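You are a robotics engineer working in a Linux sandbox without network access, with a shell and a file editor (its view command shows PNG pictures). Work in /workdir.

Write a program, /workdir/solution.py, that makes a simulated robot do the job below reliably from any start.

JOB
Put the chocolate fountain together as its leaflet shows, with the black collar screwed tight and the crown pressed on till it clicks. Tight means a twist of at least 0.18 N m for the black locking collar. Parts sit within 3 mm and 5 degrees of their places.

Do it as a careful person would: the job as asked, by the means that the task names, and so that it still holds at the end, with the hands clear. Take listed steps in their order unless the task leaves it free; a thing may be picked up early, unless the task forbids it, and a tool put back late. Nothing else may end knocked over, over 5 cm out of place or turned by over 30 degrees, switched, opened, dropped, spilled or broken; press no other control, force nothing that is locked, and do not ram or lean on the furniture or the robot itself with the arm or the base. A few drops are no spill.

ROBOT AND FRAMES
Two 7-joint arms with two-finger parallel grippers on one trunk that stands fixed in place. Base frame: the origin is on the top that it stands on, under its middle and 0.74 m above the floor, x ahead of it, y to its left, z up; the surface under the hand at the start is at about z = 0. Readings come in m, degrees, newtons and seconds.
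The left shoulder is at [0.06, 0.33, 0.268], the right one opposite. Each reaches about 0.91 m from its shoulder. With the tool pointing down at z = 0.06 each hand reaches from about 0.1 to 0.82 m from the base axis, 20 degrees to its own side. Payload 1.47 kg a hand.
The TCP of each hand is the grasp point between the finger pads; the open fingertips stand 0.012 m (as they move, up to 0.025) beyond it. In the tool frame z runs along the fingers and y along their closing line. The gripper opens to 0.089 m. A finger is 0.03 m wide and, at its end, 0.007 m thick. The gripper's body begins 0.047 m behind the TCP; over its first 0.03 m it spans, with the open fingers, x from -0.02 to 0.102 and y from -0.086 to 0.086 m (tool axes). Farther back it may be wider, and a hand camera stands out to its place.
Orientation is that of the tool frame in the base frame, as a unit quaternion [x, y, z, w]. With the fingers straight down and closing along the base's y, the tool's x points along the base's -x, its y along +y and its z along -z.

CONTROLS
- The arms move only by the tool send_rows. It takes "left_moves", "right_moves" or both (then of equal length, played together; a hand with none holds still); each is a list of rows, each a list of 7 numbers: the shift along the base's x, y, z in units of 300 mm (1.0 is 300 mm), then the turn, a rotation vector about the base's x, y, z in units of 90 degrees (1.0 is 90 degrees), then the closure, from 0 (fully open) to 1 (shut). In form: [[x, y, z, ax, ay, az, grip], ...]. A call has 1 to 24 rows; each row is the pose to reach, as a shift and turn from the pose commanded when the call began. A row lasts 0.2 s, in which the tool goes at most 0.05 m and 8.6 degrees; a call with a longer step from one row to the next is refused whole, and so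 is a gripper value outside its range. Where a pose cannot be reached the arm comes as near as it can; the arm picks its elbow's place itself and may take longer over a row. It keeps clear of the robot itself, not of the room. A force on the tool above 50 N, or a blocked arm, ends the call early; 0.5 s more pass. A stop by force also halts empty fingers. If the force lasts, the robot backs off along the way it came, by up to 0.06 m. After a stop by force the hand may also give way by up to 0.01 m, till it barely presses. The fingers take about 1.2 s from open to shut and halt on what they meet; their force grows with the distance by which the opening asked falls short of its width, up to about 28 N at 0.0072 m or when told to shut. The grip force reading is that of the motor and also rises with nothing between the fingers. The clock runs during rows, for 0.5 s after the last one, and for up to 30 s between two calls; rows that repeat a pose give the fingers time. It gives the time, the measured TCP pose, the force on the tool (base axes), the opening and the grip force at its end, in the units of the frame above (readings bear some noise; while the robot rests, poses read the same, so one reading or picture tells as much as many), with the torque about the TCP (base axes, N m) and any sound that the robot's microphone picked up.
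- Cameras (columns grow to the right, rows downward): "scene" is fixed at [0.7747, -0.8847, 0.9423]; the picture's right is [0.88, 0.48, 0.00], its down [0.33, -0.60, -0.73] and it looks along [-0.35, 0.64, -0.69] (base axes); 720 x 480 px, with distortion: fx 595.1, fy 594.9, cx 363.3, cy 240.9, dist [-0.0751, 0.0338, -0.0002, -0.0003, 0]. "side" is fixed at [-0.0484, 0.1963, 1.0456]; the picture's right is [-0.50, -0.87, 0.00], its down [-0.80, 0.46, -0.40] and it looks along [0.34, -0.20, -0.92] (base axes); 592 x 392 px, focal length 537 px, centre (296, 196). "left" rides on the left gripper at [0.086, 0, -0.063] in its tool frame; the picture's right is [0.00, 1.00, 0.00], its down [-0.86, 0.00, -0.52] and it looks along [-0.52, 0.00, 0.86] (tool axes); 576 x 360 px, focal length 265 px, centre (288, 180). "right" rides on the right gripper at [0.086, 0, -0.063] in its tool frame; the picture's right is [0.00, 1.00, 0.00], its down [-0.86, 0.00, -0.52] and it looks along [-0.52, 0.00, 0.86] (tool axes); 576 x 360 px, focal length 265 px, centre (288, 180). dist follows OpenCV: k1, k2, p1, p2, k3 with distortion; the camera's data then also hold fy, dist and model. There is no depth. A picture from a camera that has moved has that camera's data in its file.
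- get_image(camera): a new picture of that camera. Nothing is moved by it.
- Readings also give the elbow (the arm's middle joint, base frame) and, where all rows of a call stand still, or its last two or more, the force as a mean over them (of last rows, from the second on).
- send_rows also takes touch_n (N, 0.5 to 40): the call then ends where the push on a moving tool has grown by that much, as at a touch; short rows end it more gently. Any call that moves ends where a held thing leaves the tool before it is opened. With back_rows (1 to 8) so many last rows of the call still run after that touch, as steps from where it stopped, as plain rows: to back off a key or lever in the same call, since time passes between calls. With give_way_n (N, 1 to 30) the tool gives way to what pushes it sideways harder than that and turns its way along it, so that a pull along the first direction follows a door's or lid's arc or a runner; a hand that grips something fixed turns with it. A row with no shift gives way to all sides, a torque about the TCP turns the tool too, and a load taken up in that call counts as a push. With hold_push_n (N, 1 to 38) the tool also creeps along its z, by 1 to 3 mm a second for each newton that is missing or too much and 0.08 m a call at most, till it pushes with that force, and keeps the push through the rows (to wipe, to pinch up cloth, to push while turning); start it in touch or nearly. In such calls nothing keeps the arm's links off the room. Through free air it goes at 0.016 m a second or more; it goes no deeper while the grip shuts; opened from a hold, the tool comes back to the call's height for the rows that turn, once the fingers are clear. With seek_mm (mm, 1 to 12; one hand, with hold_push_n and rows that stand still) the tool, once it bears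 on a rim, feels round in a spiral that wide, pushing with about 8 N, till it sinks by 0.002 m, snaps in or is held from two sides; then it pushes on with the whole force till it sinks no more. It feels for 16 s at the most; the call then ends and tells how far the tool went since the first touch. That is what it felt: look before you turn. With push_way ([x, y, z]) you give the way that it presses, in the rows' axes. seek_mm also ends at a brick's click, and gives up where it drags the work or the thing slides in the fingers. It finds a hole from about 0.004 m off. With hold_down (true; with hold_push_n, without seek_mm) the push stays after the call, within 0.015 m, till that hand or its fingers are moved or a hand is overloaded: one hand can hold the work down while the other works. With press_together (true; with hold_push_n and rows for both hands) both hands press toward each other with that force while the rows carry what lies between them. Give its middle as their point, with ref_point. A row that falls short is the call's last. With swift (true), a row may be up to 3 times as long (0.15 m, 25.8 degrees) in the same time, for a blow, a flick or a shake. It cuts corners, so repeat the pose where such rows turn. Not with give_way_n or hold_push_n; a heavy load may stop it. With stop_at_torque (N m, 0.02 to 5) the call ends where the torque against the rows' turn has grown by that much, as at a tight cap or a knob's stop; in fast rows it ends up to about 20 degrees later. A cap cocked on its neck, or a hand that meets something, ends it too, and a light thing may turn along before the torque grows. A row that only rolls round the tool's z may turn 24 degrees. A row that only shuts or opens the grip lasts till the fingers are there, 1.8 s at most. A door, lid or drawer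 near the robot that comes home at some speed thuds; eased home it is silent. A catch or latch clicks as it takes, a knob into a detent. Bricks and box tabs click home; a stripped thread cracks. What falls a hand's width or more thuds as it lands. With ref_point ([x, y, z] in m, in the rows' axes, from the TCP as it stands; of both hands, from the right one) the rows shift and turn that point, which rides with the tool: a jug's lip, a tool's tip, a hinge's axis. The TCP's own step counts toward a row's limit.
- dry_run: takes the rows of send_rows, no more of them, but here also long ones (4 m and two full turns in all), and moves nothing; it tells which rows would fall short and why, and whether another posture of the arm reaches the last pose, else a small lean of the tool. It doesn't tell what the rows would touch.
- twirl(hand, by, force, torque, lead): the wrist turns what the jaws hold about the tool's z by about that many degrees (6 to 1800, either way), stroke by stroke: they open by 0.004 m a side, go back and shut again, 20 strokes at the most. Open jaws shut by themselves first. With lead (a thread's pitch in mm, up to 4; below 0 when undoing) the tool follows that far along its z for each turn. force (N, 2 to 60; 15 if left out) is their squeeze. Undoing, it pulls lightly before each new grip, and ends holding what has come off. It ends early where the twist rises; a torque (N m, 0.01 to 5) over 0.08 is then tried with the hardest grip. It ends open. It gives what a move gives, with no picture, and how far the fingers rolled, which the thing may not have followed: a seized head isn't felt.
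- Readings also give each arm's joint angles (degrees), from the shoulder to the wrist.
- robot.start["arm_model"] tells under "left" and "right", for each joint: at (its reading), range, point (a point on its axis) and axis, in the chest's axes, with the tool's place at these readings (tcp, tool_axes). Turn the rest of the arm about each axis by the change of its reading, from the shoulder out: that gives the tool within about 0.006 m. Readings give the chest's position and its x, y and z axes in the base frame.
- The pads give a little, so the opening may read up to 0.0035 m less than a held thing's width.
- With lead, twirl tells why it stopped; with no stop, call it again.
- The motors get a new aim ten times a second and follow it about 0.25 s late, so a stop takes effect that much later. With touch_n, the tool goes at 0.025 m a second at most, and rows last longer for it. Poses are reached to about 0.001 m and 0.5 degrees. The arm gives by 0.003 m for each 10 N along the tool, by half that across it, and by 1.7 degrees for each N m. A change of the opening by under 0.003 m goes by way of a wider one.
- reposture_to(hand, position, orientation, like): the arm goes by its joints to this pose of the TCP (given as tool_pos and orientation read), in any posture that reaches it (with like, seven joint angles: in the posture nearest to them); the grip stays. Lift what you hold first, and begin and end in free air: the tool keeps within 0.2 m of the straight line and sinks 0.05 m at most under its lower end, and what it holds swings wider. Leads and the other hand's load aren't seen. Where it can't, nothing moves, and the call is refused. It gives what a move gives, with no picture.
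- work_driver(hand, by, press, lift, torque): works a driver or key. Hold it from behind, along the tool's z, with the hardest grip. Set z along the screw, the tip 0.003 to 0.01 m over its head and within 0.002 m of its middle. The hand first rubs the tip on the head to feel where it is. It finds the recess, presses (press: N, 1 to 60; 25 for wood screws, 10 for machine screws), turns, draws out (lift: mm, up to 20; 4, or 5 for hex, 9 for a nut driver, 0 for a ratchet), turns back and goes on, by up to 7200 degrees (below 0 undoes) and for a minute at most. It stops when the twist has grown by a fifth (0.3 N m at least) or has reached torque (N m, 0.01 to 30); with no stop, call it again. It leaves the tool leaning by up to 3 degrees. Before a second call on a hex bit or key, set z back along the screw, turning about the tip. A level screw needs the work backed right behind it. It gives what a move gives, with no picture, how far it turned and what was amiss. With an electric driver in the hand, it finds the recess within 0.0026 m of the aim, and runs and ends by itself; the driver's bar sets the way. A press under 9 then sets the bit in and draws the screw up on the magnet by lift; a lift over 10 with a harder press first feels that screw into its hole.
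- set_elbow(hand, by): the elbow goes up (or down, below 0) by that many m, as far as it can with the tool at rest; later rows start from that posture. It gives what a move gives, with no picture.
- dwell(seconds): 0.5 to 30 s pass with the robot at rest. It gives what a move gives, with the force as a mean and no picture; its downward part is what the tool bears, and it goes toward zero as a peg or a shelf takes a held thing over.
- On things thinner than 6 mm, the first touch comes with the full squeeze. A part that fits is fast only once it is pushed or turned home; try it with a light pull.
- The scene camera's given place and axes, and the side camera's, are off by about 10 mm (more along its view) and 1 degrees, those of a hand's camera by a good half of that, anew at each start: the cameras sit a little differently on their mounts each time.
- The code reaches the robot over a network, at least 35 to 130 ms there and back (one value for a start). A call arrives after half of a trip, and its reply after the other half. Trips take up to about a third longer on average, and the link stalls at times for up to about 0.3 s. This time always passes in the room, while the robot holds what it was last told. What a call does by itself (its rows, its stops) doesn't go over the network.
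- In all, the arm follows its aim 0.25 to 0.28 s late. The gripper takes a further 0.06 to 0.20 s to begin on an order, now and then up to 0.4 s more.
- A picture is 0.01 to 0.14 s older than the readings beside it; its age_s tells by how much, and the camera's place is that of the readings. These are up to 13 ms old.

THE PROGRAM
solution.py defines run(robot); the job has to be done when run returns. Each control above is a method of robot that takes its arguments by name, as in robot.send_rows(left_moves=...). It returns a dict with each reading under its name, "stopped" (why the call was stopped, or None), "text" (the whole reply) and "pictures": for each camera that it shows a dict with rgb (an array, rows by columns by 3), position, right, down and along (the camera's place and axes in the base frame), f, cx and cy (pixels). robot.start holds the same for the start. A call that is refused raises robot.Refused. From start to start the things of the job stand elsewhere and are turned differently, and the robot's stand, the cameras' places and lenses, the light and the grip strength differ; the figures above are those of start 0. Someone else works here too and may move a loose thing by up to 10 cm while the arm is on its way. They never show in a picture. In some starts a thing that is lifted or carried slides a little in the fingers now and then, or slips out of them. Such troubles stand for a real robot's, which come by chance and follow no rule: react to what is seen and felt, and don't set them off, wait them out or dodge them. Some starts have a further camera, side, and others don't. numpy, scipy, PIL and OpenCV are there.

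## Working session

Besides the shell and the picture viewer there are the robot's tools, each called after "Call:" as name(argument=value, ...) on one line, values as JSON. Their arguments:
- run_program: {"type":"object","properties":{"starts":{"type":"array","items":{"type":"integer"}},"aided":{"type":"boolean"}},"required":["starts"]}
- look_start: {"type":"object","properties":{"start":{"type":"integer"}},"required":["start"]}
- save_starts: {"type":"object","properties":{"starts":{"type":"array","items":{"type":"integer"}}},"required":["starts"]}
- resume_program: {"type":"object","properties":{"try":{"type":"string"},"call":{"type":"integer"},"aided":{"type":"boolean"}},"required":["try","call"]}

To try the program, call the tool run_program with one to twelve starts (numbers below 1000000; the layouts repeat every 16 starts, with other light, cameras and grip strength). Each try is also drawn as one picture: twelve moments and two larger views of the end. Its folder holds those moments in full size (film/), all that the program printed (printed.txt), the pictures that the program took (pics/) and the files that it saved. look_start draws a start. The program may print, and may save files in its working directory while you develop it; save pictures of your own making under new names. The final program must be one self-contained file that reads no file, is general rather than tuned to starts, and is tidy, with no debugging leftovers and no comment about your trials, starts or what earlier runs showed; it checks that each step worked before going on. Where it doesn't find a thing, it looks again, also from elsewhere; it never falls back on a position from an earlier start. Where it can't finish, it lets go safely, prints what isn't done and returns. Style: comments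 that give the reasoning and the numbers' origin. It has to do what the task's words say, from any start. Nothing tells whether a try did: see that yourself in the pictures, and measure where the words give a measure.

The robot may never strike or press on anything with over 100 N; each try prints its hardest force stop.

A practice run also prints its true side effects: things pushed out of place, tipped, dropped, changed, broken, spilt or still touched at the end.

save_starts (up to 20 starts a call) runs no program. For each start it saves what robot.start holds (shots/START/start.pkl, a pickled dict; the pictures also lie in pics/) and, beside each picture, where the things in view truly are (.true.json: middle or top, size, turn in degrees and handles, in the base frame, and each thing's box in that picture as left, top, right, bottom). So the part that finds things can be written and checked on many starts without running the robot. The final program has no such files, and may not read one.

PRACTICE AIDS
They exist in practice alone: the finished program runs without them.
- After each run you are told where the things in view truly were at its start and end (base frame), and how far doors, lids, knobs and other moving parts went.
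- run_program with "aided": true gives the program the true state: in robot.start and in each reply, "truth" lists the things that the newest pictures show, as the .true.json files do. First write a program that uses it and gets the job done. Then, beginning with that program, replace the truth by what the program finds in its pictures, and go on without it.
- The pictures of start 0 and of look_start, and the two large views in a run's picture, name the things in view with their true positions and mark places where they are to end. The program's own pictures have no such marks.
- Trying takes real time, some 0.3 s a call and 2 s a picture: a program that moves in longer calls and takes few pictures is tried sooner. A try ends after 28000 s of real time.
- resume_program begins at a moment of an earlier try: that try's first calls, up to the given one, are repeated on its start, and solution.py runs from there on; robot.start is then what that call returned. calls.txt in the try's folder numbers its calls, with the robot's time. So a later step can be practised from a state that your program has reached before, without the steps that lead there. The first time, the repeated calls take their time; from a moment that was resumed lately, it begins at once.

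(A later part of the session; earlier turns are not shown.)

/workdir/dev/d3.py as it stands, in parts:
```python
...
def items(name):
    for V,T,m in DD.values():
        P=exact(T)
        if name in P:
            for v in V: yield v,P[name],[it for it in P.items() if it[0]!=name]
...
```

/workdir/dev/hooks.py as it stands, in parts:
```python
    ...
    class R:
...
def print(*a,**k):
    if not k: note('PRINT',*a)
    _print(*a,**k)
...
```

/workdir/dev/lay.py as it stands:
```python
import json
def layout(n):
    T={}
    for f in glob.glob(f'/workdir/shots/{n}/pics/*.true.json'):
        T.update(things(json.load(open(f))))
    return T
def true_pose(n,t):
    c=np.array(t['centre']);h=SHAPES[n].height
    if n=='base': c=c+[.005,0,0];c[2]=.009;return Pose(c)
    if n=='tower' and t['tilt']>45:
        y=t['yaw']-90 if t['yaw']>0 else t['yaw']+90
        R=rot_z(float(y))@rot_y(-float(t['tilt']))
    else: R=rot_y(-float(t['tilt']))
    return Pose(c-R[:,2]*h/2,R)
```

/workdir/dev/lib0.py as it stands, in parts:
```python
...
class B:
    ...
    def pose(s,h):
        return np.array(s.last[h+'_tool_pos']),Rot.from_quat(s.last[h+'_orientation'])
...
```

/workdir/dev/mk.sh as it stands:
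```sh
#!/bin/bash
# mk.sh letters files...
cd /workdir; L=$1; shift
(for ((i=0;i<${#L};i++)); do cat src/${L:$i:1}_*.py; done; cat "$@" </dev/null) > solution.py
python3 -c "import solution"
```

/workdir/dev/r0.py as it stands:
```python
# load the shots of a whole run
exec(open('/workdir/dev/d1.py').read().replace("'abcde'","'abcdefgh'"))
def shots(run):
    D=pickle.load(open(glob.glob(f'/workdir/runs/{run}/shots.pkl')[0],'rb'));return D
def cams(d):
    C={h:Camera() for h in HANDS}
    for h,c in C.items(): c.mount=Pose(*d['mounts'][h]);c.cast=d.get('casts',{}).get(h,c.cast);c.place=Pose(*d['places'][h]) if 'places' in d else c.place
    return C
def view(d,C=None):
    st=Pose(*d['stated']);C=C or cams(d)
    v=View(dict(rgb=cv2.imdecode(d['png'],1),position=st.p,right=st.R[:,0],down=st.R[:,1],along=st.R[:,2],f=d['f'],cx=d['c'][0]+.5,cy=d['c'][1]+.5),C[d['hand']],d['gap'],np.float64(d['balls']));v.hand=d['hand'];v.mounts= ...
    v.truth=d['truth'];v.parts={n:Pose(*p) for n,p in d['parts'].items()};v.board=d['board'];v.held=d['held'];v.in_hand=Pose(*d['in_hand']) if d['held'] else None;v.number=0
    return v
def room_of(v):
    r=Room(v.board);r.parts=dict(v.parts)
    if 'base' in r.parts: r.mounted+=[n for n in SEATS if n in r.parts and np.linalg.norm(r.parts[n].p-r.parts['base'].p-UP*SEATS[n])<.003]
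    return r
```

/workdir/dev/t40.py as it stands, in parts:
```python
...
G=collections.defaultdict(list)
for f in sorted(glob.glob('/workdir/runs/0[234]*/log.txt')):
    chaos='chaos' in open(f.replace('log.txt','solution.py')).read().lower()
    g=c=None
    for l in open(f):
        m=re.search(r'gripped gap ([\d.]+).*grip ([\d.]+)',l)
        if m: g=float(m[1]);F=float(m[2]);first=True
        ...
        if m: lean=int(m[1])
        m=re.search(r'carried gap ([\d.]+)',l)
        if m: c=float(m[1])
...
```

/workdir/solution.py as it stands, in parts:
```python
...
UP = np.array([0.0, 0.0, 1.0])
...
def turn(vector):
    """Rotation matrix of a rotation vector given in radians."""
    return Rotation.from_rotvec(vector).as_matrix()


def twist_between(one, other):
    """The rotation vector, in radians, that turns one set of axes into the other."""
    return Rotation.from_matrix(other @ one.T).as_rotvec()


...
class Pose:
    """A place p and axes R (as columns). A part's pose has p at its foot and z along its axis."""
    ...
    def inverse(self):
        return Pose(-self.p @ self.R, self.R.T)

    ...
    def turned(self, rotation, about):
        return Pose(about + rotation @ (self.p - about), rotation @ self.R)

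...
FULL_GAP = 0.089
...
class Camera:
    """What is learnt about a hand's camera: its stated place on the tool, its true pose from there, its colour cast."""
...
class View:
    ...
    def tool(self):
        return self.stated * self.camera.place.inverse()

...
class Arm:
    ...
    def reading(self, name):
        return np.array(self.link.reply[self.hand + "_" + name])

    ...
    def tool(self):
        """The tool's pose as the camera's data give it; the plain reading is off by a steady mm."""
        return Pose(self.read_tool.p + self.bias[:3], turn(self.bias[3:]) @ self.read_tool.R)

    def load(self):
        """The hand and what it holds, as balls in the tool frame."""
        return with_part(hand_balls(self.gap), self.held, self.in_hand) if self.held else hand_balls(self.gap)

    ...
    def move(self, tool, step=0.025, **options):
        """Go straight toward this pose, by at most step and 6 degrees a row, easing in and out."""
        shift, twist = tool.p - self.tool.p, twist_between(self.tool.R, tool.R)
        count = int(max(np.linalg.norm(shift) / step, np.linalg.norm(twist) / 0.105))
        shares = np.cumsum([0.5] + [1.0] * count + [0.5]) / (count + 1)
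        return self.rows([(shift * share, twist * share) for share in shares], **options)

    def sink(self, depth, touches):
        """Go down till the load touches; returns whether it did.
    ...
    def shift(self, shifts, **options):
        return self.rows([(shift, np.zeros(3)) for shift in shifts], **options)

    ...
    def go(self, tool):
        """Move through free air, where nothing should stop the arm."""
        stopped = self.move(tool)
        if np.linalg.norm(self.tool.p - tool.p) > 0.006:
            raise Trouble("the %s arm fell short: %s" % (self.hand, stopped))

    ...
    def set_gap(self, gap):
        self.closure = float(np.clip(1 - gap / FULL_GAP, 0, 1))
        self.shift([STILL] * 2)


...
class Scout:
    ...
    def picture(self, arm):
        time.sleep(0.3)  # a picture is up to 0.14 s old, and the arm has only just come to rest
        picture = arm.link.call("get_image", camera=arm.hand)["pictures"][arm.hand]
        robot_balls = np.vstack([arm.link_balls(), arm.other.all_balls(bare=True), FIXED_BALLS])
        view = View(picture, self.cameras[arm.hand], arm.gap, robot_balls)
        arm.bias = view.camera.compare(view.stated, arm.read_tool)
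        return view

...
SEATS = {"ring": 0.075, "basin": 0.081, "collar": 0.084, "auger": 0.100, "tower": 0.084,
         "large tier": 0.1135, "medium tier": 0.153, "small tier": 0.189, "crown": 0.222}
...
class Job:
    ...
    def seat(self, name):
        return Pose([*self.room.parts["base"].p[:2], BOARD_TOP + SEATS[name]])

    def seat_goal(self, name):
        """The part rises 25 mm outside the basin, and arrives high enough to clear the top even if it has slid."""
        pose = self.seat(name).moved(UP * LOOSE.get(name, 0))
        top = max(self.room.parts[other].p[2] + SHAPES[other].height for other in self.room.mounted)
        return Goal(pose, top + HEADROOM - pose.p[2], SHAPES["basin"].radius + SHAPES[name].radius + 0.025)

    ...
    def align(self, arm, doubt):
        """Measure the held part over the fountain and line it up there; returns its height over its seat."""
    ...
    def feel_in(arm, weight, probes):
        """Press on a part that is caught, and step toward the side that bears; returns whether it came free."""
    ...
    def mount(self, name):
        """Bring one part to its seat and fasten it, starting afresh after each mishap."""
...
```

```bash
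cd /workdir && for r in 028_start60 040_start108 041_start120 041_start124; do echo $r; grep -E "held auger|sank auger|PRINT.*auger" runs/$r/log.txt | cut -c1-170; done; grep -h "held auger" runs/0[234]*/log.txt | grep -oE " a [0-9. ]+ slide" | awk '{print $2}' | sort -n | awk '{a[NR]=$1} END{print a[1],a[int(NR*.1)],a[int(NR*.5)],a[int(NR*.9)],a[NR]}'; grep -hE "held .* a [0-9.]+ [0-9.]+ slide" runs/0[234]*/log.txt | awk '{print $4}' | sort | uniq -c; cat dev/r2.py; cat dev/undo.py | head -30
```

```text
028_start60
 348  625    held auger #25 a 0.53 slide [-23.5   0.1  -8.4] [ -0.1 -28.8   0. ] at [365.9 -10.7 230.6] tilt 30.4 ERR [-20.1 -12.7   9.6] dt 30
 358  649    held auger #26 a 0.51 0.64 slide [1.4 0.  0.9] [-0.1 -0.4 -0. ] at [399.3  23.5 225.2] tilt 29.6 ERR [ 0.3 -0.5  0.2] dt -0 (old)
 374  686    held auger #28 a 0.45 0.52 slide [-0.1  0.3  1.1] [-0.1 -0.1  0. ] at [384.5   1.8 220.4] tilt 0.4 ERR [ 0.5 -0.2 -0.6] dt -1 (old)
 381  701    sank auger True off [ 0.2 -0.1 -0.3]
040_start108
 359  801    held auger #25 a 0.52 slide [11.9 -0.1  4.8] [ 0.1 17.1 -0. ] at [393.2  -4.9 215.6] tilt 17.5 ERR [ 8.2 -8.9 -3.4] dt 17
 375  833    held auger #26 a 0.57 0.54 slide [-0.1  0.   2.4] [-0.5 -0.7 -0. ] at [375.8  10.1 226.7] tilt 17.9 ERR [-0.2  0.1 -1.3] dt 1 (old)
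 385  858    held auger #28 a 0.55 0.56 slide [-0.6  0.2  2.7] [-0.4 -0.3  0. ] at [384.1   2.1 220.2] tilt 0.5 ERR [-0.9  0.1 -1.8] dt -1 (old)
 393  875    sank auger True off [-0.1  0.7 -1.4]
041_start120
 481 1058    held auger #33 a 0.57 slide [-0.4 -0.2 -0.4] [ 0.6 -0.7 -0. ] at [385.   51.5 222.1] tilt 0.7 ERR [-0.   0.5  0.1] dt -0
 484 1065    PRINT While fitting the auger: the part slipped out of the fingers.
 489 1081        sank auger True off [ 0.5 -0.8 29. ]
 513 1148    held auger #36 a 0.46 slide [-28.7   0.1  -5.2] [ -0.1 -28.5   0. ] at [370.   27.2 226.7] tilt 29.5 ERR [-13.  -22.8  24.7] dt 28
 523 1171    held auger #37 a 0.58 0.35 slide [-26.4   0.5 -26.5] [ -0.2 -45.    0. ] at [376.9  51.7 241.2] tilt 22.0 ERR [-43.1  -0.3  28.2] dt -6 (old)
 533 1191    held auger #39 a 0.50 0.40 slide [-28.9   1.1 -25.3] [ -0.2 -45.   -0. ] at [384.5  52.4 218.9] tilt 0.1 ERR [-25.5  44.4   6.9] dt -50 (old)
 542 1205    sank auger False off [  0.5  -0.1 -11.4]
 549 1230    held auger #41 a 0.38 0.39 slide [-31.6   1.2 -24.1] [  0.  -45.1  -0. ] at [384.1  54.  219.1] tilt 0.3 ERR [-27.9  47.    0.1] dt -56 (old)
 559 1246    sank auger False off [ -0.7  -1.5 -11.9]
 565 1267    held auger #43 a 0.58 0.35 slide [-33.4   1.6 -20.9] [ -0.4 -44.4  -0. ] at [384.   49.7 217.4] tilt 1.4 ERR [-28.   45.7  -2.6] dt -55 (old)
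 575 1285    sank auger False off [  1.    1.9 -11.6]
 582 1304    held auger #45 a 0.39 0.37 slide [-35.3   1.1 -21. ] [  0.  -45.1  -0. ] at [386.   54.4 221.6] tilt 1.4 ERR [-27.   47.4  -3.4] dt -54 (old)
 591 1323    sank auger False off [ -0.8   0.4 -11.7]
 592 1327    PRINT While fitting the auger: the auger does not go down.
 603 1354        sank auger True off [ 44.2 -76.2 -24.6]
 634 1430    held auger #49 a 0.64 slide [19.1  0.2  5.3] [-0.2 29.6  0. ] at [401.5  42.4 216.1] tilt 31.2 ERR [ 1.5 -0.6  0.1] dt -3
 647 1465    held auger #50 a 0.65 0.66 slide [17.6  0.2  6.1] [-0.3 31.1  0. ] at [383.3  52.2 221.9] tilt 1.8 ERR [ 0.3  0.2 -0.1] dt -1 (old)
 655 1478    sank auger True off [-0.3 -0.7 -0.5]
041_start124
 370  832    held auger #26 a 0.48 slide [0.5 0.  0.6] [ 0.2 -0.7 -0. ] at [386.    4.3 221.3] tilt 0.8 ERR [ 1.   0.3 -0.7] dt 1
 374  842    PRINT While fitting the auger: the part slipped out of the fingers.
 378  858        sank auger True off [ 0.5 -1.1 29.8]
 404  910    held auger #29 a 0.55 slide [-21.7   0.    7.9] [  0.2 -28.8  -0. ] at [405.8  -2.6 214. ] tilt 30.1 ERR [22.8 -5.6  9. ] dt 28
 413  931    held auger #30 a 0.69 0.38 slide [-21.4  -0.2   7.6] [ -0.  -35.8  -0. ] at [383.6   2.8 222.3] tilt 8.4 ERR [ 12.6 -21.2  -3.7] dt -24 (old)
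 420  951    held auger #32 a 0.64 0.30 slide [-28.3   0.3  11.3] [ -0.7 -39.9   0. ] at [384.9  -0.3 214.7] tilt 5.5 ERR [  0.9 -27.3 -14.3] dt -34 (old)
 430  968    sank auger False off [ -0.2  -0.2 -12.2]
 436  990    held auger #34 a 0.69 0.30 slide [-29.1  -0.3  12. ] [ -0. -40.  -0.] at [383.5   1.2 221.7] tilt 0.6 ERR [ -0.5 -25.8 -18.3] dt -45 (old)
 445 1008    sank auger False off [ -0.    0.7 -10.6]
 451 1025    held auger #36 a 0.69 0.29 slide [-29.3  -0.4  12.2] [ -0. -40.   0.] at [384.9   3.6 221.5] tilt 0.4 ERR [ -0.1 -25.4 -18.5] dt -46 (old)
 460 1038    sank auger False off [  0.4   0.2 -11.3]
 466 1054    held auger #38 a 0.68 0.28 slide [-29.2  -0.3  12.1] [ -0.1 -40.    0. ] at [384.7   2.5 222. ] tilt 0.2 ERR [ -0.3 -25.5 -18. ] dt -46 (old)
 475 1066    sank auger False off [  1.1  -0.9 -13.4]
 476 1069    PRINT While fitting the auger: the auger does not go down.
 486 1089        sank auger True off [ 62.2 131.4 -59.1]
 510 1149    PRINT While fitting the auger: the auger is not where it was.
 539 1205    PRINT FOUND auger at [381.7 171.6  19.7] tilt 90.4 ERR [ 0.7  0.6 -1.3] dt 0
 566 1265    held auger #47 a 0.52 slide [ 0.4 -0.  -0.7] [0.  2.2 0.2] at [384.1   1.5 222.5] tilt 2.4 ERR [ 0.1 -0.5  0.5] dt 2
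 573 1281    sank auger True off [-0.5  0.4  1.2]
0.38 0.48 0.54 0.61 0.69
     18 auger
      4 basin
      3 collar
      2 crown
      2 large
      6 medium
      1 ring
      6 small
     92 tower
# r2.py run cols k shot[:name[:box]]...   draws shots with the model at the believed pose
exec(open('/workdir/dev/r0.py').read())
D=shots(sys.argv[1]);I=[];k=float(sys.argv[3])
for a in sys.argv[4:]:
    a=a.split(':');v=view(D[int(a[0])]);P=dict(v.parts)
    if v.held: P[v.held]=v.tool*v.in_hand
    tr=[Trace.of_part(v,n,P[n],[it for it in P.items() if it[0]!=n],every=5) for n in (a[1].split(',') if len(a)>1 and a[1] else []) if n in P]
    im=draw(v,tr,box=(576,360),k=int(k),gam=.8) if k>1 else draw(v,tr,k=1,gam=.8)
    im=np.ascontiguousarray(im[::-1,::-1]);cv2.putText(im,a[0],(4,14),0,.5,(0,255,255),1);I.append(im)
sheet(I,int(sys.argv[2]))

# ---- development only: measure what the tightened collar holds, then stop
def _yaws(job,arm):
    job.scout.picture(arm);return {n:TR[n]['yaw'] for n in('collar','basin','base') if n in TR}
_twist=Job.twist
def _tw(arm):
    job=CTX['job'];a=_yaws(job,arm);T=[];rows=arm.rows
    def r(*x,**k): o=rows(*x,**k);T.append(round(arm.reading('wrist_torque')[2]*100));return o
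    arm.rows=r
    try: t=_twist(arm)
    finally: del arm.rows
    print('TWIST',T,'->',round(t,2),'grip',arm.reading('grasp_force'),a,_yaws(job,arm));return t
Job.twist=staticmethod(_tw)
_mount2=Job.mount
def _undo_mount(job,name):
    _mount2(job,name)
    if name=='collar':
        job.room.mounted.pop();grip=band_grips(17.6,4,(0,))[0];arm=job.reach_seated('collar',grip);job.grasp(arm,'collar');T=[];a=_yaws(job,arm)
        for _ in range(8):
            arm.rows([(STILL,-arm.tool.axis*np.radians(2))]*2);T.append(round(-arm.reading('wrist_torque')[2]*100))
        print('UNDO',T,a,_yaws(job,arm),job.link.sounds)
        raise Trouble('the experiment ends here')
Job.mount=_undo_mount
```

```bash
cd /workdir && python3 dev/r2.py 041_start124 3 1 29:auger 30:auger 31:auger && cp dev/v.png /tmp/a.png && python3 dev/r2.py 041_start120 3 1 36:auger 37:auger 38:auger 49:auger 50:auger 51:auger && python3 -c "
import cv2,numpy as np
cv2.imwrite('dev/v.png',np.vstack([cv2.imread('/tmp/a.png'),cv2.imread('dev/v.png')]))"; cat dev/d1.py | head -30; cat dev/par.sh
```

```text
import sys;sys.path.insert(0,'/workdir/dev');from util import *
exec(src(*os.environ.get('SRC','abcde')));exec(open('/workdir/dev/x0.py').read().split('PARK=')[0]);exec(open('/workdir/dev/lay.py').read())
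import time
def data(n,run='015'):
    D=pickle.load(open(glob.glob(f'/workdir/runs/{run}_start{n}/views.pkl')[0],'rb'));mounts={h:Pose() for h in HANDS};V=[]
    for d in D:
        p=dict(d['pic']);p['rgb']=cv2.imdecode(p['rgb'],1);v=View(p,d['hand'],d['gap'],np.vstack([d['balls'],FIXED_BALLS]),mounts);v.tag=d['tag'];v.truth=d['truth'];v.read=Pose(*d['read']);V.append(v)
    return V,D[-1]['truth'],mounts
def sheet(I,cols,f='/workdir/dev/v.png'):
    I=list(I)
    while len(I)%cols: I.append(I[0]*0)
    cv2.imwrite(f,np.vstack([np.hstack(I[i:i+cols]) for i in range(0,len(I),cols)]))
def draw(v,traces,box=None,k=3,gam=.7,centre=None):
    im=cv2.resize(v.rgb[:,:,::-1],None,fx=k,fy=k,interpolation=cv2.INTER_CUBIC);im=np.uint8(255*(im/255)**gam)
    P=np.concatenate([t.pixels for t in traces]+[np.zeros((0,2))])
    for u in (P+.5)*k-.5: cv2.circle(im,tuple(np.int32(u*8)),6,(0,255,0),-1,cv2.LINE_AA,3)
    if box:
        c=(P.max(0)+P.min(0))/2 if centre is None else np.array(centre)
        c=np.int32(np.clip(c*k,[box[0]//2,box[1]//2],[576*k-box[0]//2,360*k-box[1]//2]));im=im[c[1]-box[1]//2:c[1]+box[1]//2,c[0]-box[0]//2:c[0]+box[0]//2]
    return np.ascontiguousarray(im)
def exact(T):
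    b=np.array([*T['board']['centre'][:2],0]);P={}
    for n,o in (('base',(.01,0,.009)),('ring',(-.105,.125,.016)),('basin',(.055,.2,.009)),('large tier',(.075,-.175,.009)),('medium tier',(.07,-.328,.009)),('auger',(-.1,-.11,.009))):
        if np.hypot(*(np.array(T[n]['centre'])-b-o)[:2])<.01: P[n]=Pose(b+o)
    return P
def cdata(n):
    V,T,m=data(n);M=pickle.load(open('/workdir/dev/mounts.pkl','rb'))[n]
    for h in HANDS: m[h]=Pose(*M[h])
    for v in V: v.refresh()
    return V,T,m
#!/bin/bash
# par.sh script list1 list2
export OMP_NUM_THREADS=1 OPENBLAS_NUM_THREADS=1
cd /workdir; python3 $1 $2 > /tmp/a.txt 2>&1 & python3 $1 $3 > /tmp/b.txt 2>&1; wait; cat /tmp/a.txt /tmp/b.txt
```

View /workdir/dev/v.png

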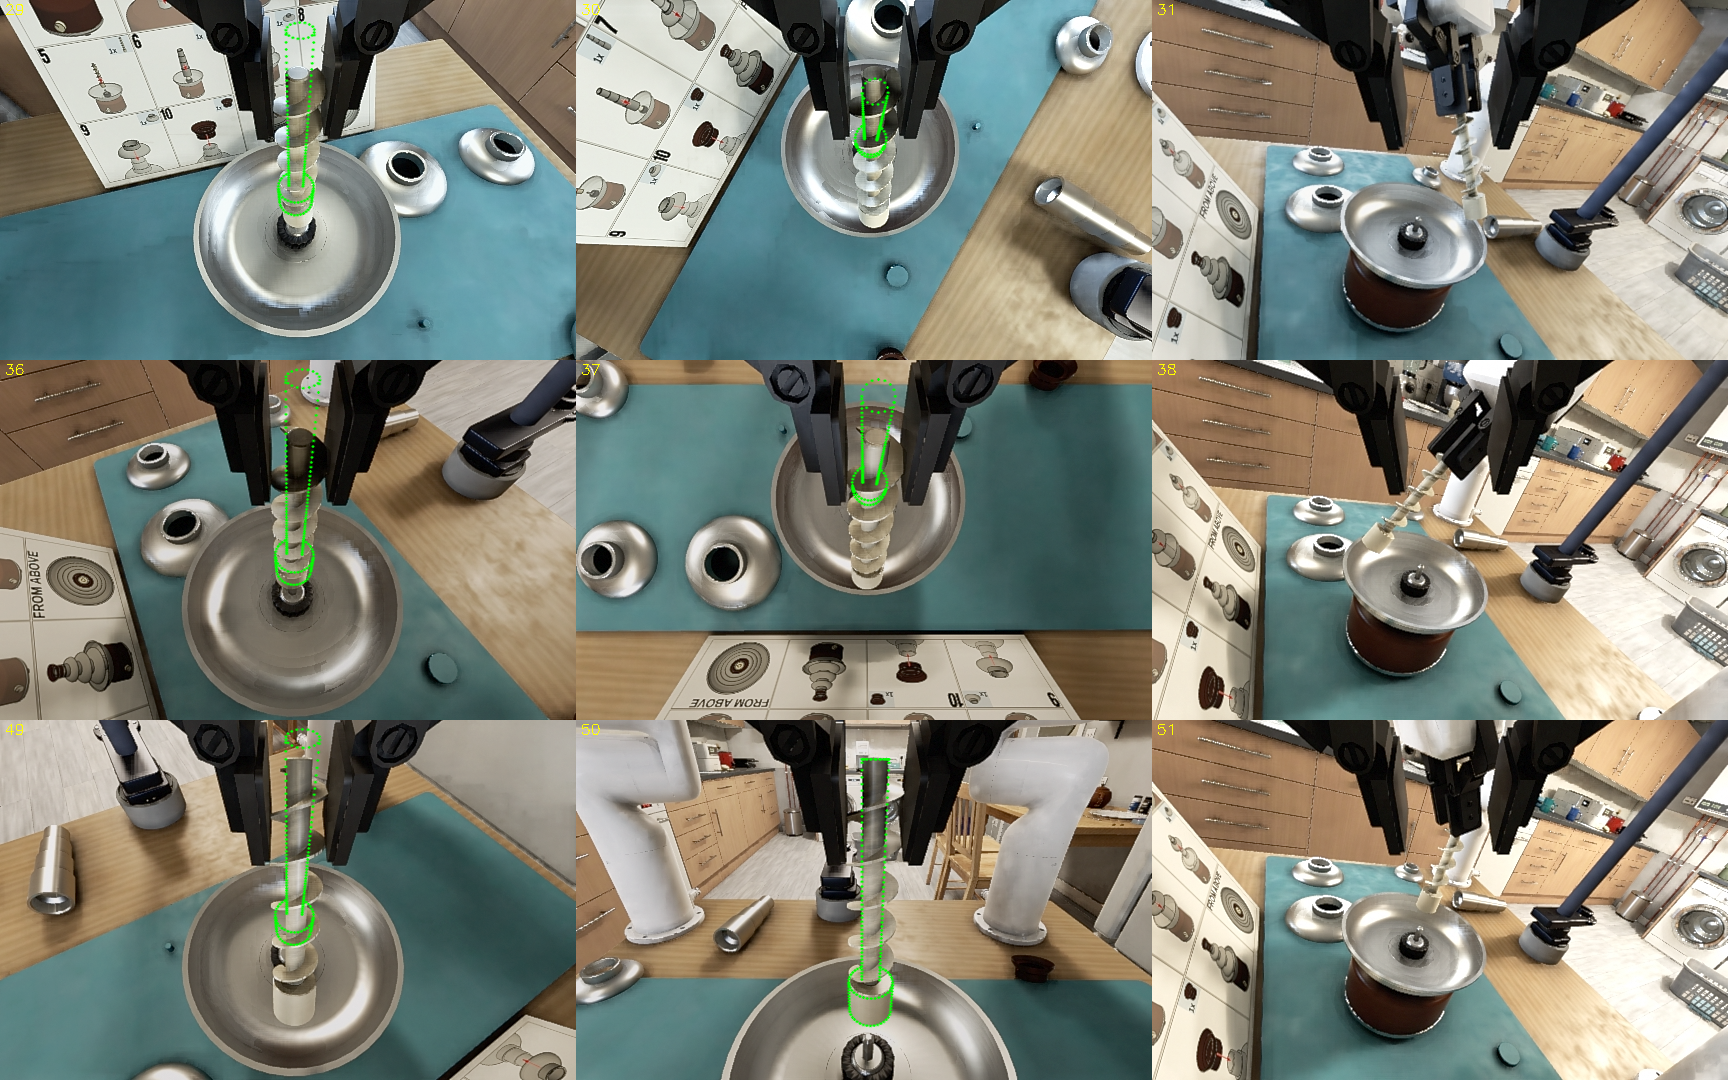

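```bash
cd /workdir && cat > dev/t41.py <<'E'
import glob,re
for f in sorted(glob.glob('/workdir/runs/0[234]*/log.txt')):
    s=open(f.replace('log.txt','solution.py')).read().lower()
    if 'chaos' in s or 'stunt' in s: continue
    t0=None;stage=''
    for l in open(f):
        if ' mount ' in l: name=l.split('mount')[1].strip()
        if 'gripped gap' in l: t0=int(l.split()[0]);stage='carry'
        if 'carried gap' in l: stage='over'
        if 'PRINT' in l and 'slipped' in l and t0: print('%s:%s:%ds:%s'%(f.split('/')[3].replace('_start','/'),name.split()[0],int(l.split()[0])-t0,stage),end='  ')
E
python3 dev/t41.py; echo; grep -h "heard" runs/0[34]*/log.txt | grep -o "'heard': '[^']*'" | sort | uniq -c; grep -l "press_home" runs/*/log.txt; for f in runs/0[234]*/log.txt; do grep -A1 -E "  press (left|right)" $f | tail -1 | grep -v track | cut -c1-170 | sed "s|^|${f:5:12} |"; done
```

```text
020/3:large:6s:carry  020/6:medium:2s:carry  020/8:medium:4s:carry  022/1:tower:7s:carry  022/1:small:4s:carry  022/14:basin:56s:over  022/14:basin:57s:over  022/5:tower:4s:carry  023/16:medium:4s:carry  023/24:basin:3s:carry  023/27:small:5s:carry  023/27:small:67s:over  026/51:crown:7s:carry  028/63:medium:3s:carry  028/63:small:4s:carry  028/69:basin:4s:carry  028/69:crown:7s:carry  030/71:medium:2s:carry  030/71:medium:3s:carry  030/72:basin:7s:carry  030/72:basin:2s:carry  030/75:basin:3s:carry  030/77:tower:3s:carry  030/79:basin:6s:carry  030/80:large:4s:carry  034/80:medium:3s:carry  039/75:ring:4s:carry  040/105:ring:14s:over  040/112:ring:5s:carry  040/112:basin:5s:carry  040/112:small:5s:carry  040/114:collar:4s:carry  
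     40 'heard': 'snap'
     15 'heard': 'thud'
      2 'heard': 'thud, thud'
runs/024_start42/log.txt
runs/041_start121/log.txt
022_start3/l  654 1141    . 309 send_rows right {} p [384.8   6.4 263.2] F [0.2 0.2 0.5] T [-1. -2.  2.] gap 69.6 {'stops so far': '2, the hardest at 50 N'}  
023_start27/  774 1584    . 349 send_rows right {} p [385.2 -46.6 264.8] F [-0.8 -0.2 -0.4] T [-1. -3.  0.] gap 69.4 {'head pan, tilt': [-10.7, 63.1]}  
023_start31/  561 1082    . 264 send_rows right {} p [385.2 -48.2 259.8] F [-0.2 -0.3  0.1] T [1. 0. 1.] gap 70.0 {'head pan, tilt': [-17.7, 61.5]}  
024_start42/  805 1498        . 394 send_rows left {} p [383.8   3.4 258.6] F [-0.4  0.2  2.4] T [1. 0. 1.] gap 52.7 {'heard': 'snap'}  
041_start121  914 2073        . 404 send_rows right {} p [382.1   0.5 255.2] F [ 1.4 -0.7  3.8] T [-2. -1.  0.] gap 52.5 {'heard': 'snap'}  
```

```bash
cd /workdir && cp -r src dev/src_1145 && cp runs/042_start127/solution.py dev/final_0800.py && cat > dev/mkres.py <<'E'
# mkres.py RUN SHOT FIRSTPART : writes dev/res.py, which starts the job from that shot's state
import sys,pickle,numpy as np
run,k,first=sys.argv[1],int(sys.argv[2]),sys.argv[3]
d=pickle.load(open(f'/workdir/runs/{run}/shots.pkl','rb'))[k]
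L=lambda t:[np.asarray(x).tolist() for x in t]
S=dict(parts={n:L(p) for n,p in d['parts'].items()},board=list(map(float,d['board'])),mounts={h:L(p) for h,p in d['mounts'].items()},places={h:L(p) for h,p in d['places'].items()},casts={h:c.tolist() for h,c in d['casts'].items()})
open('/workdir/dev/res.py','w').write('''
# ---- development only: go on from a saved state
RES=%r
def _assemble(job):
    room=job.room;room.board=np.array(RES['board']);room.parts={n:Pose(*p) for n,p in RES['parts'].items()}
    for h,c in job.scout.cameras.items(): c.mount=Pose(*RES['mounts'][h]);c.place=Pose(*RES['places'][h]);c.cast=np.float32(RES['casts'][h])
    def compare(c,stated,read):
        t=stated*c.place.inverse();return np.r_[t.p-read.p,twist_between(read.R,t.R)]
    Camera.compare=compare
    for a in job.arms.values(): a.closure=float(np.clip(1-a.gap/FULL_GAP,0,1))
    job.stubs=room.board+np.array([(.01,0),(-.105,.125),(-.1,-.11)])
    names=list(SEATS);k=names.index(%r);room.mounted+=names[:k]
    for n in names[k:]: job.mount(n)
Job.assemble=_assemble
'''%(S,first))
print('resume',run,'at call',d['n']+1,'clock',d['clock'])
E
grep -E "shows|PRINT" runs/040_start103/log.txt | cut -c1-60; python3 dev/mkres.py 040_start103 41 crown
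cat > dev/xcrown.py <<'E'

# ---- development only: how the crown's catch behaves
def _say(job,arm,tag,pic=False):
    if pic: job.scout.picture(arm)
    p=arm.tool*arm.in_hand
    print(tag,'z%.1f'%((p.p[2]-job.seat('crown').p[2])*1000),'F',arm.reading('wrist_force'),job.link.sounds,(TR['crown']['centre'],TR['crown']['tilt']) if pic else '')
def _insert(job,arm,name):
    short=job.align(arm,False);up=arm.tool
    for tilt in (12,9,6):
        arm.go(up)
        for _ in range(4):
            arm.sink(short-0.005,[short-0.01,short-0.005]);left=(arm.tool*arm.in_hand).p[2]-job.seat_goal(name).pose.p[2]
            if left<0.007: break
            job.feel_in(arm,0.5,8);up=Pose([*arm.tool.p[:2],up.p[2]],up.R);arm.go(up)
        _say(job,arm,'in',True);level=arm.tool;c=job.seat('crown').p+UP*0.01
        arm.move(level.turned(turn(level.R[:,1]*np.radians(tilt)),c));_say(job,arm,'tilted %d'%tilt,True)
        for i in range(7):
            arm.shift([-UP*0.001,-UP*0.002,-UP*0.002]);_say(job,arm,' down',i%2==0)
            if job.link.sounds or arm.reading('wrist_force')[2]>10: break
        if not job.link.sounds:
            arm.move(arm.tool.turned(turn(-level.R[:,1]*np.radians(tilt)),c));_say(job,arm,'level',True)
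            for i in range(9):
                arm.shift([UP*0.001]*3);_say(job,arm,' up',i%2==0)
                if arm.reading('wrist_force')[2]<-6: break
        if job.link.sounds:
            job.link.sounds=''
            for i in range(14):
                arm.shift([-UP*0.001]*3);_say(job,arm,' press',i%4==1)
                if arm.reading('wrist_force')[2]>35: break
            arm.set_gap(job.grip.opening);_say(job,arm,'open',True);arm.go(Pose([*arm.tool.p[:2],(job.seat('crown')*job.grip.pose).p[2]],arm.tool.R));arm.set_gap(0)
            for i in range(12):
                arm.shift([UP*0.001]*3);_say(job,arm,' pull',i%4==3)
            break
    raise RuntimeError('end')
Job.insert=_insert
E
dev/mk.sh abcdefgh dev/hooks.py dev/res.py dev/xcrown.py
```

```text
 142  321    shows ring #15 True m 0.68 at [385.1   2.1  87.
 189  404    shows basin #18 True m 0.62 at [387.1   2.1 106
 238  509    shows collar #21 True m 0.63 at [385.1   2.9 10
 250  529      shows collar #22 True m 0.60 at [386.3   2.5 
 354  776      shows collar #23 True m 0.63 at [386.3   2.9 
 397  861    shows auger #26 True m 0.62 at [387.1   2.9 173
 548 1164    shows tower #32 True m 0.65 at [385.5   2.9 168
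 589 1236    shows large tier #35 True m 0.66 at [386.3   1.
 629 1317    shows medium tier #38 True m 0.56 at [386.3   2
 670 1393    shows small tier #41 True m 0.64 at [387.5   2.
 714 1470    shows crown #44 True m 0.68 at [385.9   2.5 243
 714 1470  PRINT The fountain is put together: the collar is
resume 040_start103 at call 277 clock 669.8
```

Call:
resume_program(try="040_start103", call=277, aided=true)

```text
start 103: the program ran to its end; ended at 1115 s after 305 calls; force stops 0; side effects: none; picture: runs/047_start103/film.png
truly, at the start (base frame, m): red sealing ring middle [0.27, 0.127, 0.019], turned -90.0 degrees; steel chocolate basin middle [0.43, 0.202, 0.026], turned -90.0 degrees; cream auger middle [0.275, -0.108, 0.073], turned -90.0 degrees; stepped steel tower middle [0.064, -0.172, 0.021], turned 97.0 degrees; large steel tier middle [0.45, -0.173, 0.025], turned -90.0 degrees; medium steel tier middle [0.445, -0.326, 0.024], turned -90.0 degrees; small steel tier middle [0.2, -0.281, 0.021], turned -26.0 degrees; black locking collar middle [0.179, 0.179, 0.008], turned -8.0 degrees; brown crown cup middle [0.224, 0.333, 0.021], turned -114.0 degrees; chocolate fountain base middle [0.38, 0.002, 0.069], turned -90.0 degrees; teal fountain board middle [0.375, 0.002, 0.011], turned -90.0 degrees; chocolate fountain leaflet middle [0.645, 0.016, 0.133], turned -90.0 degrees
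truly, at the end (base frame, m): red sealing ring middle [0.386, 0.002, 0.087], turned -121.0 degrees; steel chocolate basin middle [0.386, 0.002, 0.106], turned -106.0 degrees; cream auger middle [0.386, 0.002, 0.173], turned -65.0 degrees; stepped steel tower middle [0.387, 0.001, 0.168], turned -37.0 degrees; large steel tier middle [0.387, 0.001, 0.138], turned -78.0 degrees; medium steel tier middle [0.387, 0.001, 0.177], turned -78.0 degrees; small steel tier middle [0.387, 0.001, 0.212], turned -41.0 degrees; black locking collar middle [0.386, 0.002, 0.1], turned -96.0 degrees; brown crown cup middle [0.387, 0.001, 0.243], turned -180.0 degrees
 
 up z-3.1 F [0.6 0.9 3.1]  ([0.385, 0.001, 0.242], 7)
 up z-3.1 F [-0.5  0.8  0.8]  
 up z-2.9 F [-1.6  0.2  0.7]  ([0.386, 0.002, 0.242], 6)
 up z-2.7 F [-0.4 -0.6 -1.6]  
 up z-0.9 F [-0.1 -0.2  1.4]  ([0.386, 0.001, 0.244], 5)
 up z-0.4 F [ 0.3 -1.3  2.8]  
 up z1.3 F [-0.9  0.7  0.1]  ([0.386, 0.002, 0.246], 5)
in z8.9 F [ 0.8  0.2 -0.4]  ([0.387, 0.002, 0.254], 1)
tilted 9 z9.7 F [-0.8 -0.9 -0.2]  ([0.385, 0.003, 0.254], 8)
 down z7.3 F [ 0.8 -1.   0.1]  ([0.385, 0.002, 0.252], 8)
 down z4.8 F [-0.7  0.4 -0.4]  
 down z3.1 F [0.2 0.5 0.2]  ([0.385, 0.002, 0.248], 8)
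 down z1.9 F [1.1 0.3 0.7]  
 down z-0.1 F [0.5 0.  2.9]  ([0.385, 0.002, 0.245], 8)
 down z-1.1 F [-0.5 -0.8  2.9]  
 down z-2.4 F [-0.1 -0.8  5.3]  ([0.385, 0.003, 0.242], 8)
level z-2.0 F [-0.3 -1.1  5.1] snap ([0.386, 0.002, 0.243], 0)
 up z-1.9 F [-0.1 -0.6  4. ] snap ([0.386, 0.002, 0.243], 0)
 up z-2.0 F [0.6 0.6 2.5] snap 
 up z-1.9 F [0.1 0.3 0.6] snap ([0.385, 0.002, 0.243], 0)
 up z-1.9 F [ 0.5  0.9 -2. ] snap 
 up z-1.0 F [ 0.1  0.4 -4. ] snap ([0.385, 0.002, 0.244], 0)
 up z0.1 F [-0.1  0.  -3.8] snap 
 up z0.7 F [-0.4  0.3 -3.5] snap ([0.385, 0.002, 0.246], 0)
 up z1.8 F [ 0.2  0.1 -3.8] snap 
 up z2.9 F [-1.   0.2 -3.2] snap ([0.385, 0.003, 0.248], 0)
 press z2.5 F [ 0.4  0.5 -2.9]  
 press z1.2 F [-0.2 -0.4 -3.3]  ([0.386, 0.003, 0.246], 0)
 press z0.3 F [-0.4  0.2 -3.4]  
 press z-0.1 F [ 0.2 -0.1 -4.8]  
 press z-1.4 F [-0.4 -0.2 -2.8]  
 press z-2.1 F [ 0.8 -0.7  0. ]  ([0.386, 0.002, 0.243], 0)
 press z-2.1 F [ 0.2 -0.6  2.5]  
 press z-2.1 F [ 0.1 -1.1  4.4]  
 press z-2.1 F [ 0.  -0.8  5.1]  
 press z-1.9 F [ 0.5 -1.   6.9]  ([0.386, 0.002, 0.243], 0)
 press z-1.9 F [ 0.1 -0.8  8.8]  
 press z-1.9 F [-0.9 -2.5 10.2]  
 press z-2.0 F [-1.3 -1.8 11.7]  
 press z-2.1 F [-2.1 -2.9 11.8]  ([0.386, 0.003, 0.243], 0)
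open z-2.1 F [-0.2 -0.9 -0.2]  ([0.386, 0.002, 0.243], 0)
While fitting the crown: the right arm fell short: None.
While fitting the crown: the part slipped out of the fingers.
While fitting the crown: neither arm can take the crown from where it lies.
While fitting the crown: the crown has not clicked.
While fitting the crown: the crown has not clicked.
While fitting the crown: the crown has not clicked.
While fitting the crown: the crown has not clicked.
While fitting the crown: the crown has not clicked.
While fitting the crown: the crown has not clicked.
While fitting the crown: the crown has not clicked.
Not done, as the crown could not be fitted: crown.
```

```bash
cd /workdir; head -22 runs/047_start103/printed.txt; grep -n -A40 "fell short" runs/047_start103/log.txt | sed -n 3,48p | cut -c1-185
```

```text
in z7.3 F [-0.4 -0.6  0.5]  ([0.386, 0.002, 0.251], 0)
tilted 12 z6.2 F [-0.8  0.6  0.1]  ([0.384, 0.003, 0.25], 12)
 down z5.0 F [-0.8  0.6 -0.7]  ([0.384, 0.002, 0.249], 12)
 down z3.7 F [-0.1  0.2  1.4]  
 down z2.4 F [ 0.  -0.6  2.9]  ([0.385, 0.002, 0.246], 12)
 down z1.6 F [-0.1 -1.6  4.8]  
 down z0.2 F [ 0.8 -1.2  6. ]  ([0.385, 0.003, 0.244], 11)
 down z-0.8 F [-0.2 -2.1  6.8]  
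 down z-2.1 F [-0.3 -1.4  8.2]  ([0.385, 0.003, 0.242], 9)
level z-3.1 F [-2.2 -0.5  7.3]  ([0.386, 0.002, 0.242], 7)
 up z-3.2 F [-0.6  0.6  5.4]  ([0.386, 0.002, 0.241], 7)
 up z-3.3 F [ 0.  -0.1  3.2]  
 up z-3.1 F [0.6 0.9 3.1]  ([0.385, 0.001, 0.242], 7)
 up z-3.1 F [-0.5  0.8  0.8]  
 up z-2.9 F [-1.6  0.2  0.7]  ([0.386, 0.002, 0.242], 6)
 up z-2.7 F [-0.4 -0.6 -1.6]  
 up z-0.9 F [-0.1 -0.2  1.4]  ([0.386, 0.001, 0.244], 5)
 up z-0.4 F [ 0.3 -1.3  2.8]  
 up z1.3 F [-0.9  0.7  0.1]  ([0.386, 0.002, 0.246], 5)
in z8.9 F [ 0.8  0.2 -0.4]  ([0.387, 0.002, 0.254], 1)
tilted 9 z9.7 F [-0.8 -0.9 -0.2]  ([0.385, 0.003, 0.254], 8)
 down z7.3 F [ 0.8 -1.   0.1]  ([0.385, 0.002, 0.252], 8)
73- 799 1410      set_down right
74- 799 1411        TROUBLE in carry the right arm finds no free way
75- 799 1411        TROUBLE in carry the right arm finds no free way
76- 799 1411        TROUBLE in carry the right arm finds no free way
77- 799 1411        TROUBLE in carry the right arm finds no free way
78- 799 1411        TROUBLE in carry the right arm finds no free way
79- 799 1411        TROUBLE in carry the right arm finds no free way
80- 799 1411        TROUBLE in carry the right arm finds no free way
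81- 799 1411        TROUBLE in carry the right arm finds no free way
82- 799 1411        TROUBLE in carry the right arm finds no free way
83- 799 1411        TROUBLE in carry the right arm finds no free way
84- 799 1411        TROUBLE in carry the right arm finds no free way
85- 799 1411        TROUBLE in carry the right arm finds no free way
86- 799 1411        TROUBLE in carry the right arm finds no free way
87- 799 1412        TROUBLE in carry the right arm finds no free way
88- 799 1412        TROUBLE in carry the right arm finds no free way
89- 799 1412        TROUBLE in carry the right arm finds no free way
90- 799 1412        TROUBLE in carry the right arm finds no free way
91- 799 1412        TROUBLE in carry the right arm finds no free way
92- 799 1412        TROUBLE in carry the right arm finds no free way
93- 799 1412        TROUBLE in carry the right arm finds no free way
94- 799 1412        TROUBLE in carry the right arm finds no free way
95- 799 1412        TROUBLE in carry the right arm finds no free way
96- 799 1412        TROUBLE in carry the right arm finds no free way
97- 799 1412        TROUBLE in carry the right arm finds no free way
98- 803 1418        sank crown True off [ -0.8   0.2 -37.2]
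99- 804 1422        . 110 send_rows right {} p [385.2   2.8 224.6] F [0.4 0.7 0.4] T [ 0. -2. -2.] gap 69.7  stopped in row 2 (right hand): the held thing left the tool; the comma 
100- 804 1422        TROUBLE in set_down the part slipped out of the fingers
101- 804 1422      TROUBLE in recover the part slipped out of the fingers
102- 804 1422    PRINT While fitting the crown: the part slipped out of the fingers.
103- 804 1422    recover
104- 810 1476    TROUBLE in choose neither arm can take the crown from where it lies
105- 810 1476    PRINT While fitting the crown: neither arm can take the crown from where it lies.
106- 810 1476    recover
107- 810 1476    find crown
108- 848 1531      inspect crown
109- 859 1547        confirm crown #33 True m 0.63 views 3 at [387.    2.5 241.3] tilt 0.1 ERR [ 1.   0.5 -1.7] dt 0
110- 859 1547    press_home
111- 866 1559      track #34 True at [386.3   2.9  68.5] tilt 0.0 ERR [ 1.3  0.9 -0.5] dt 0
```

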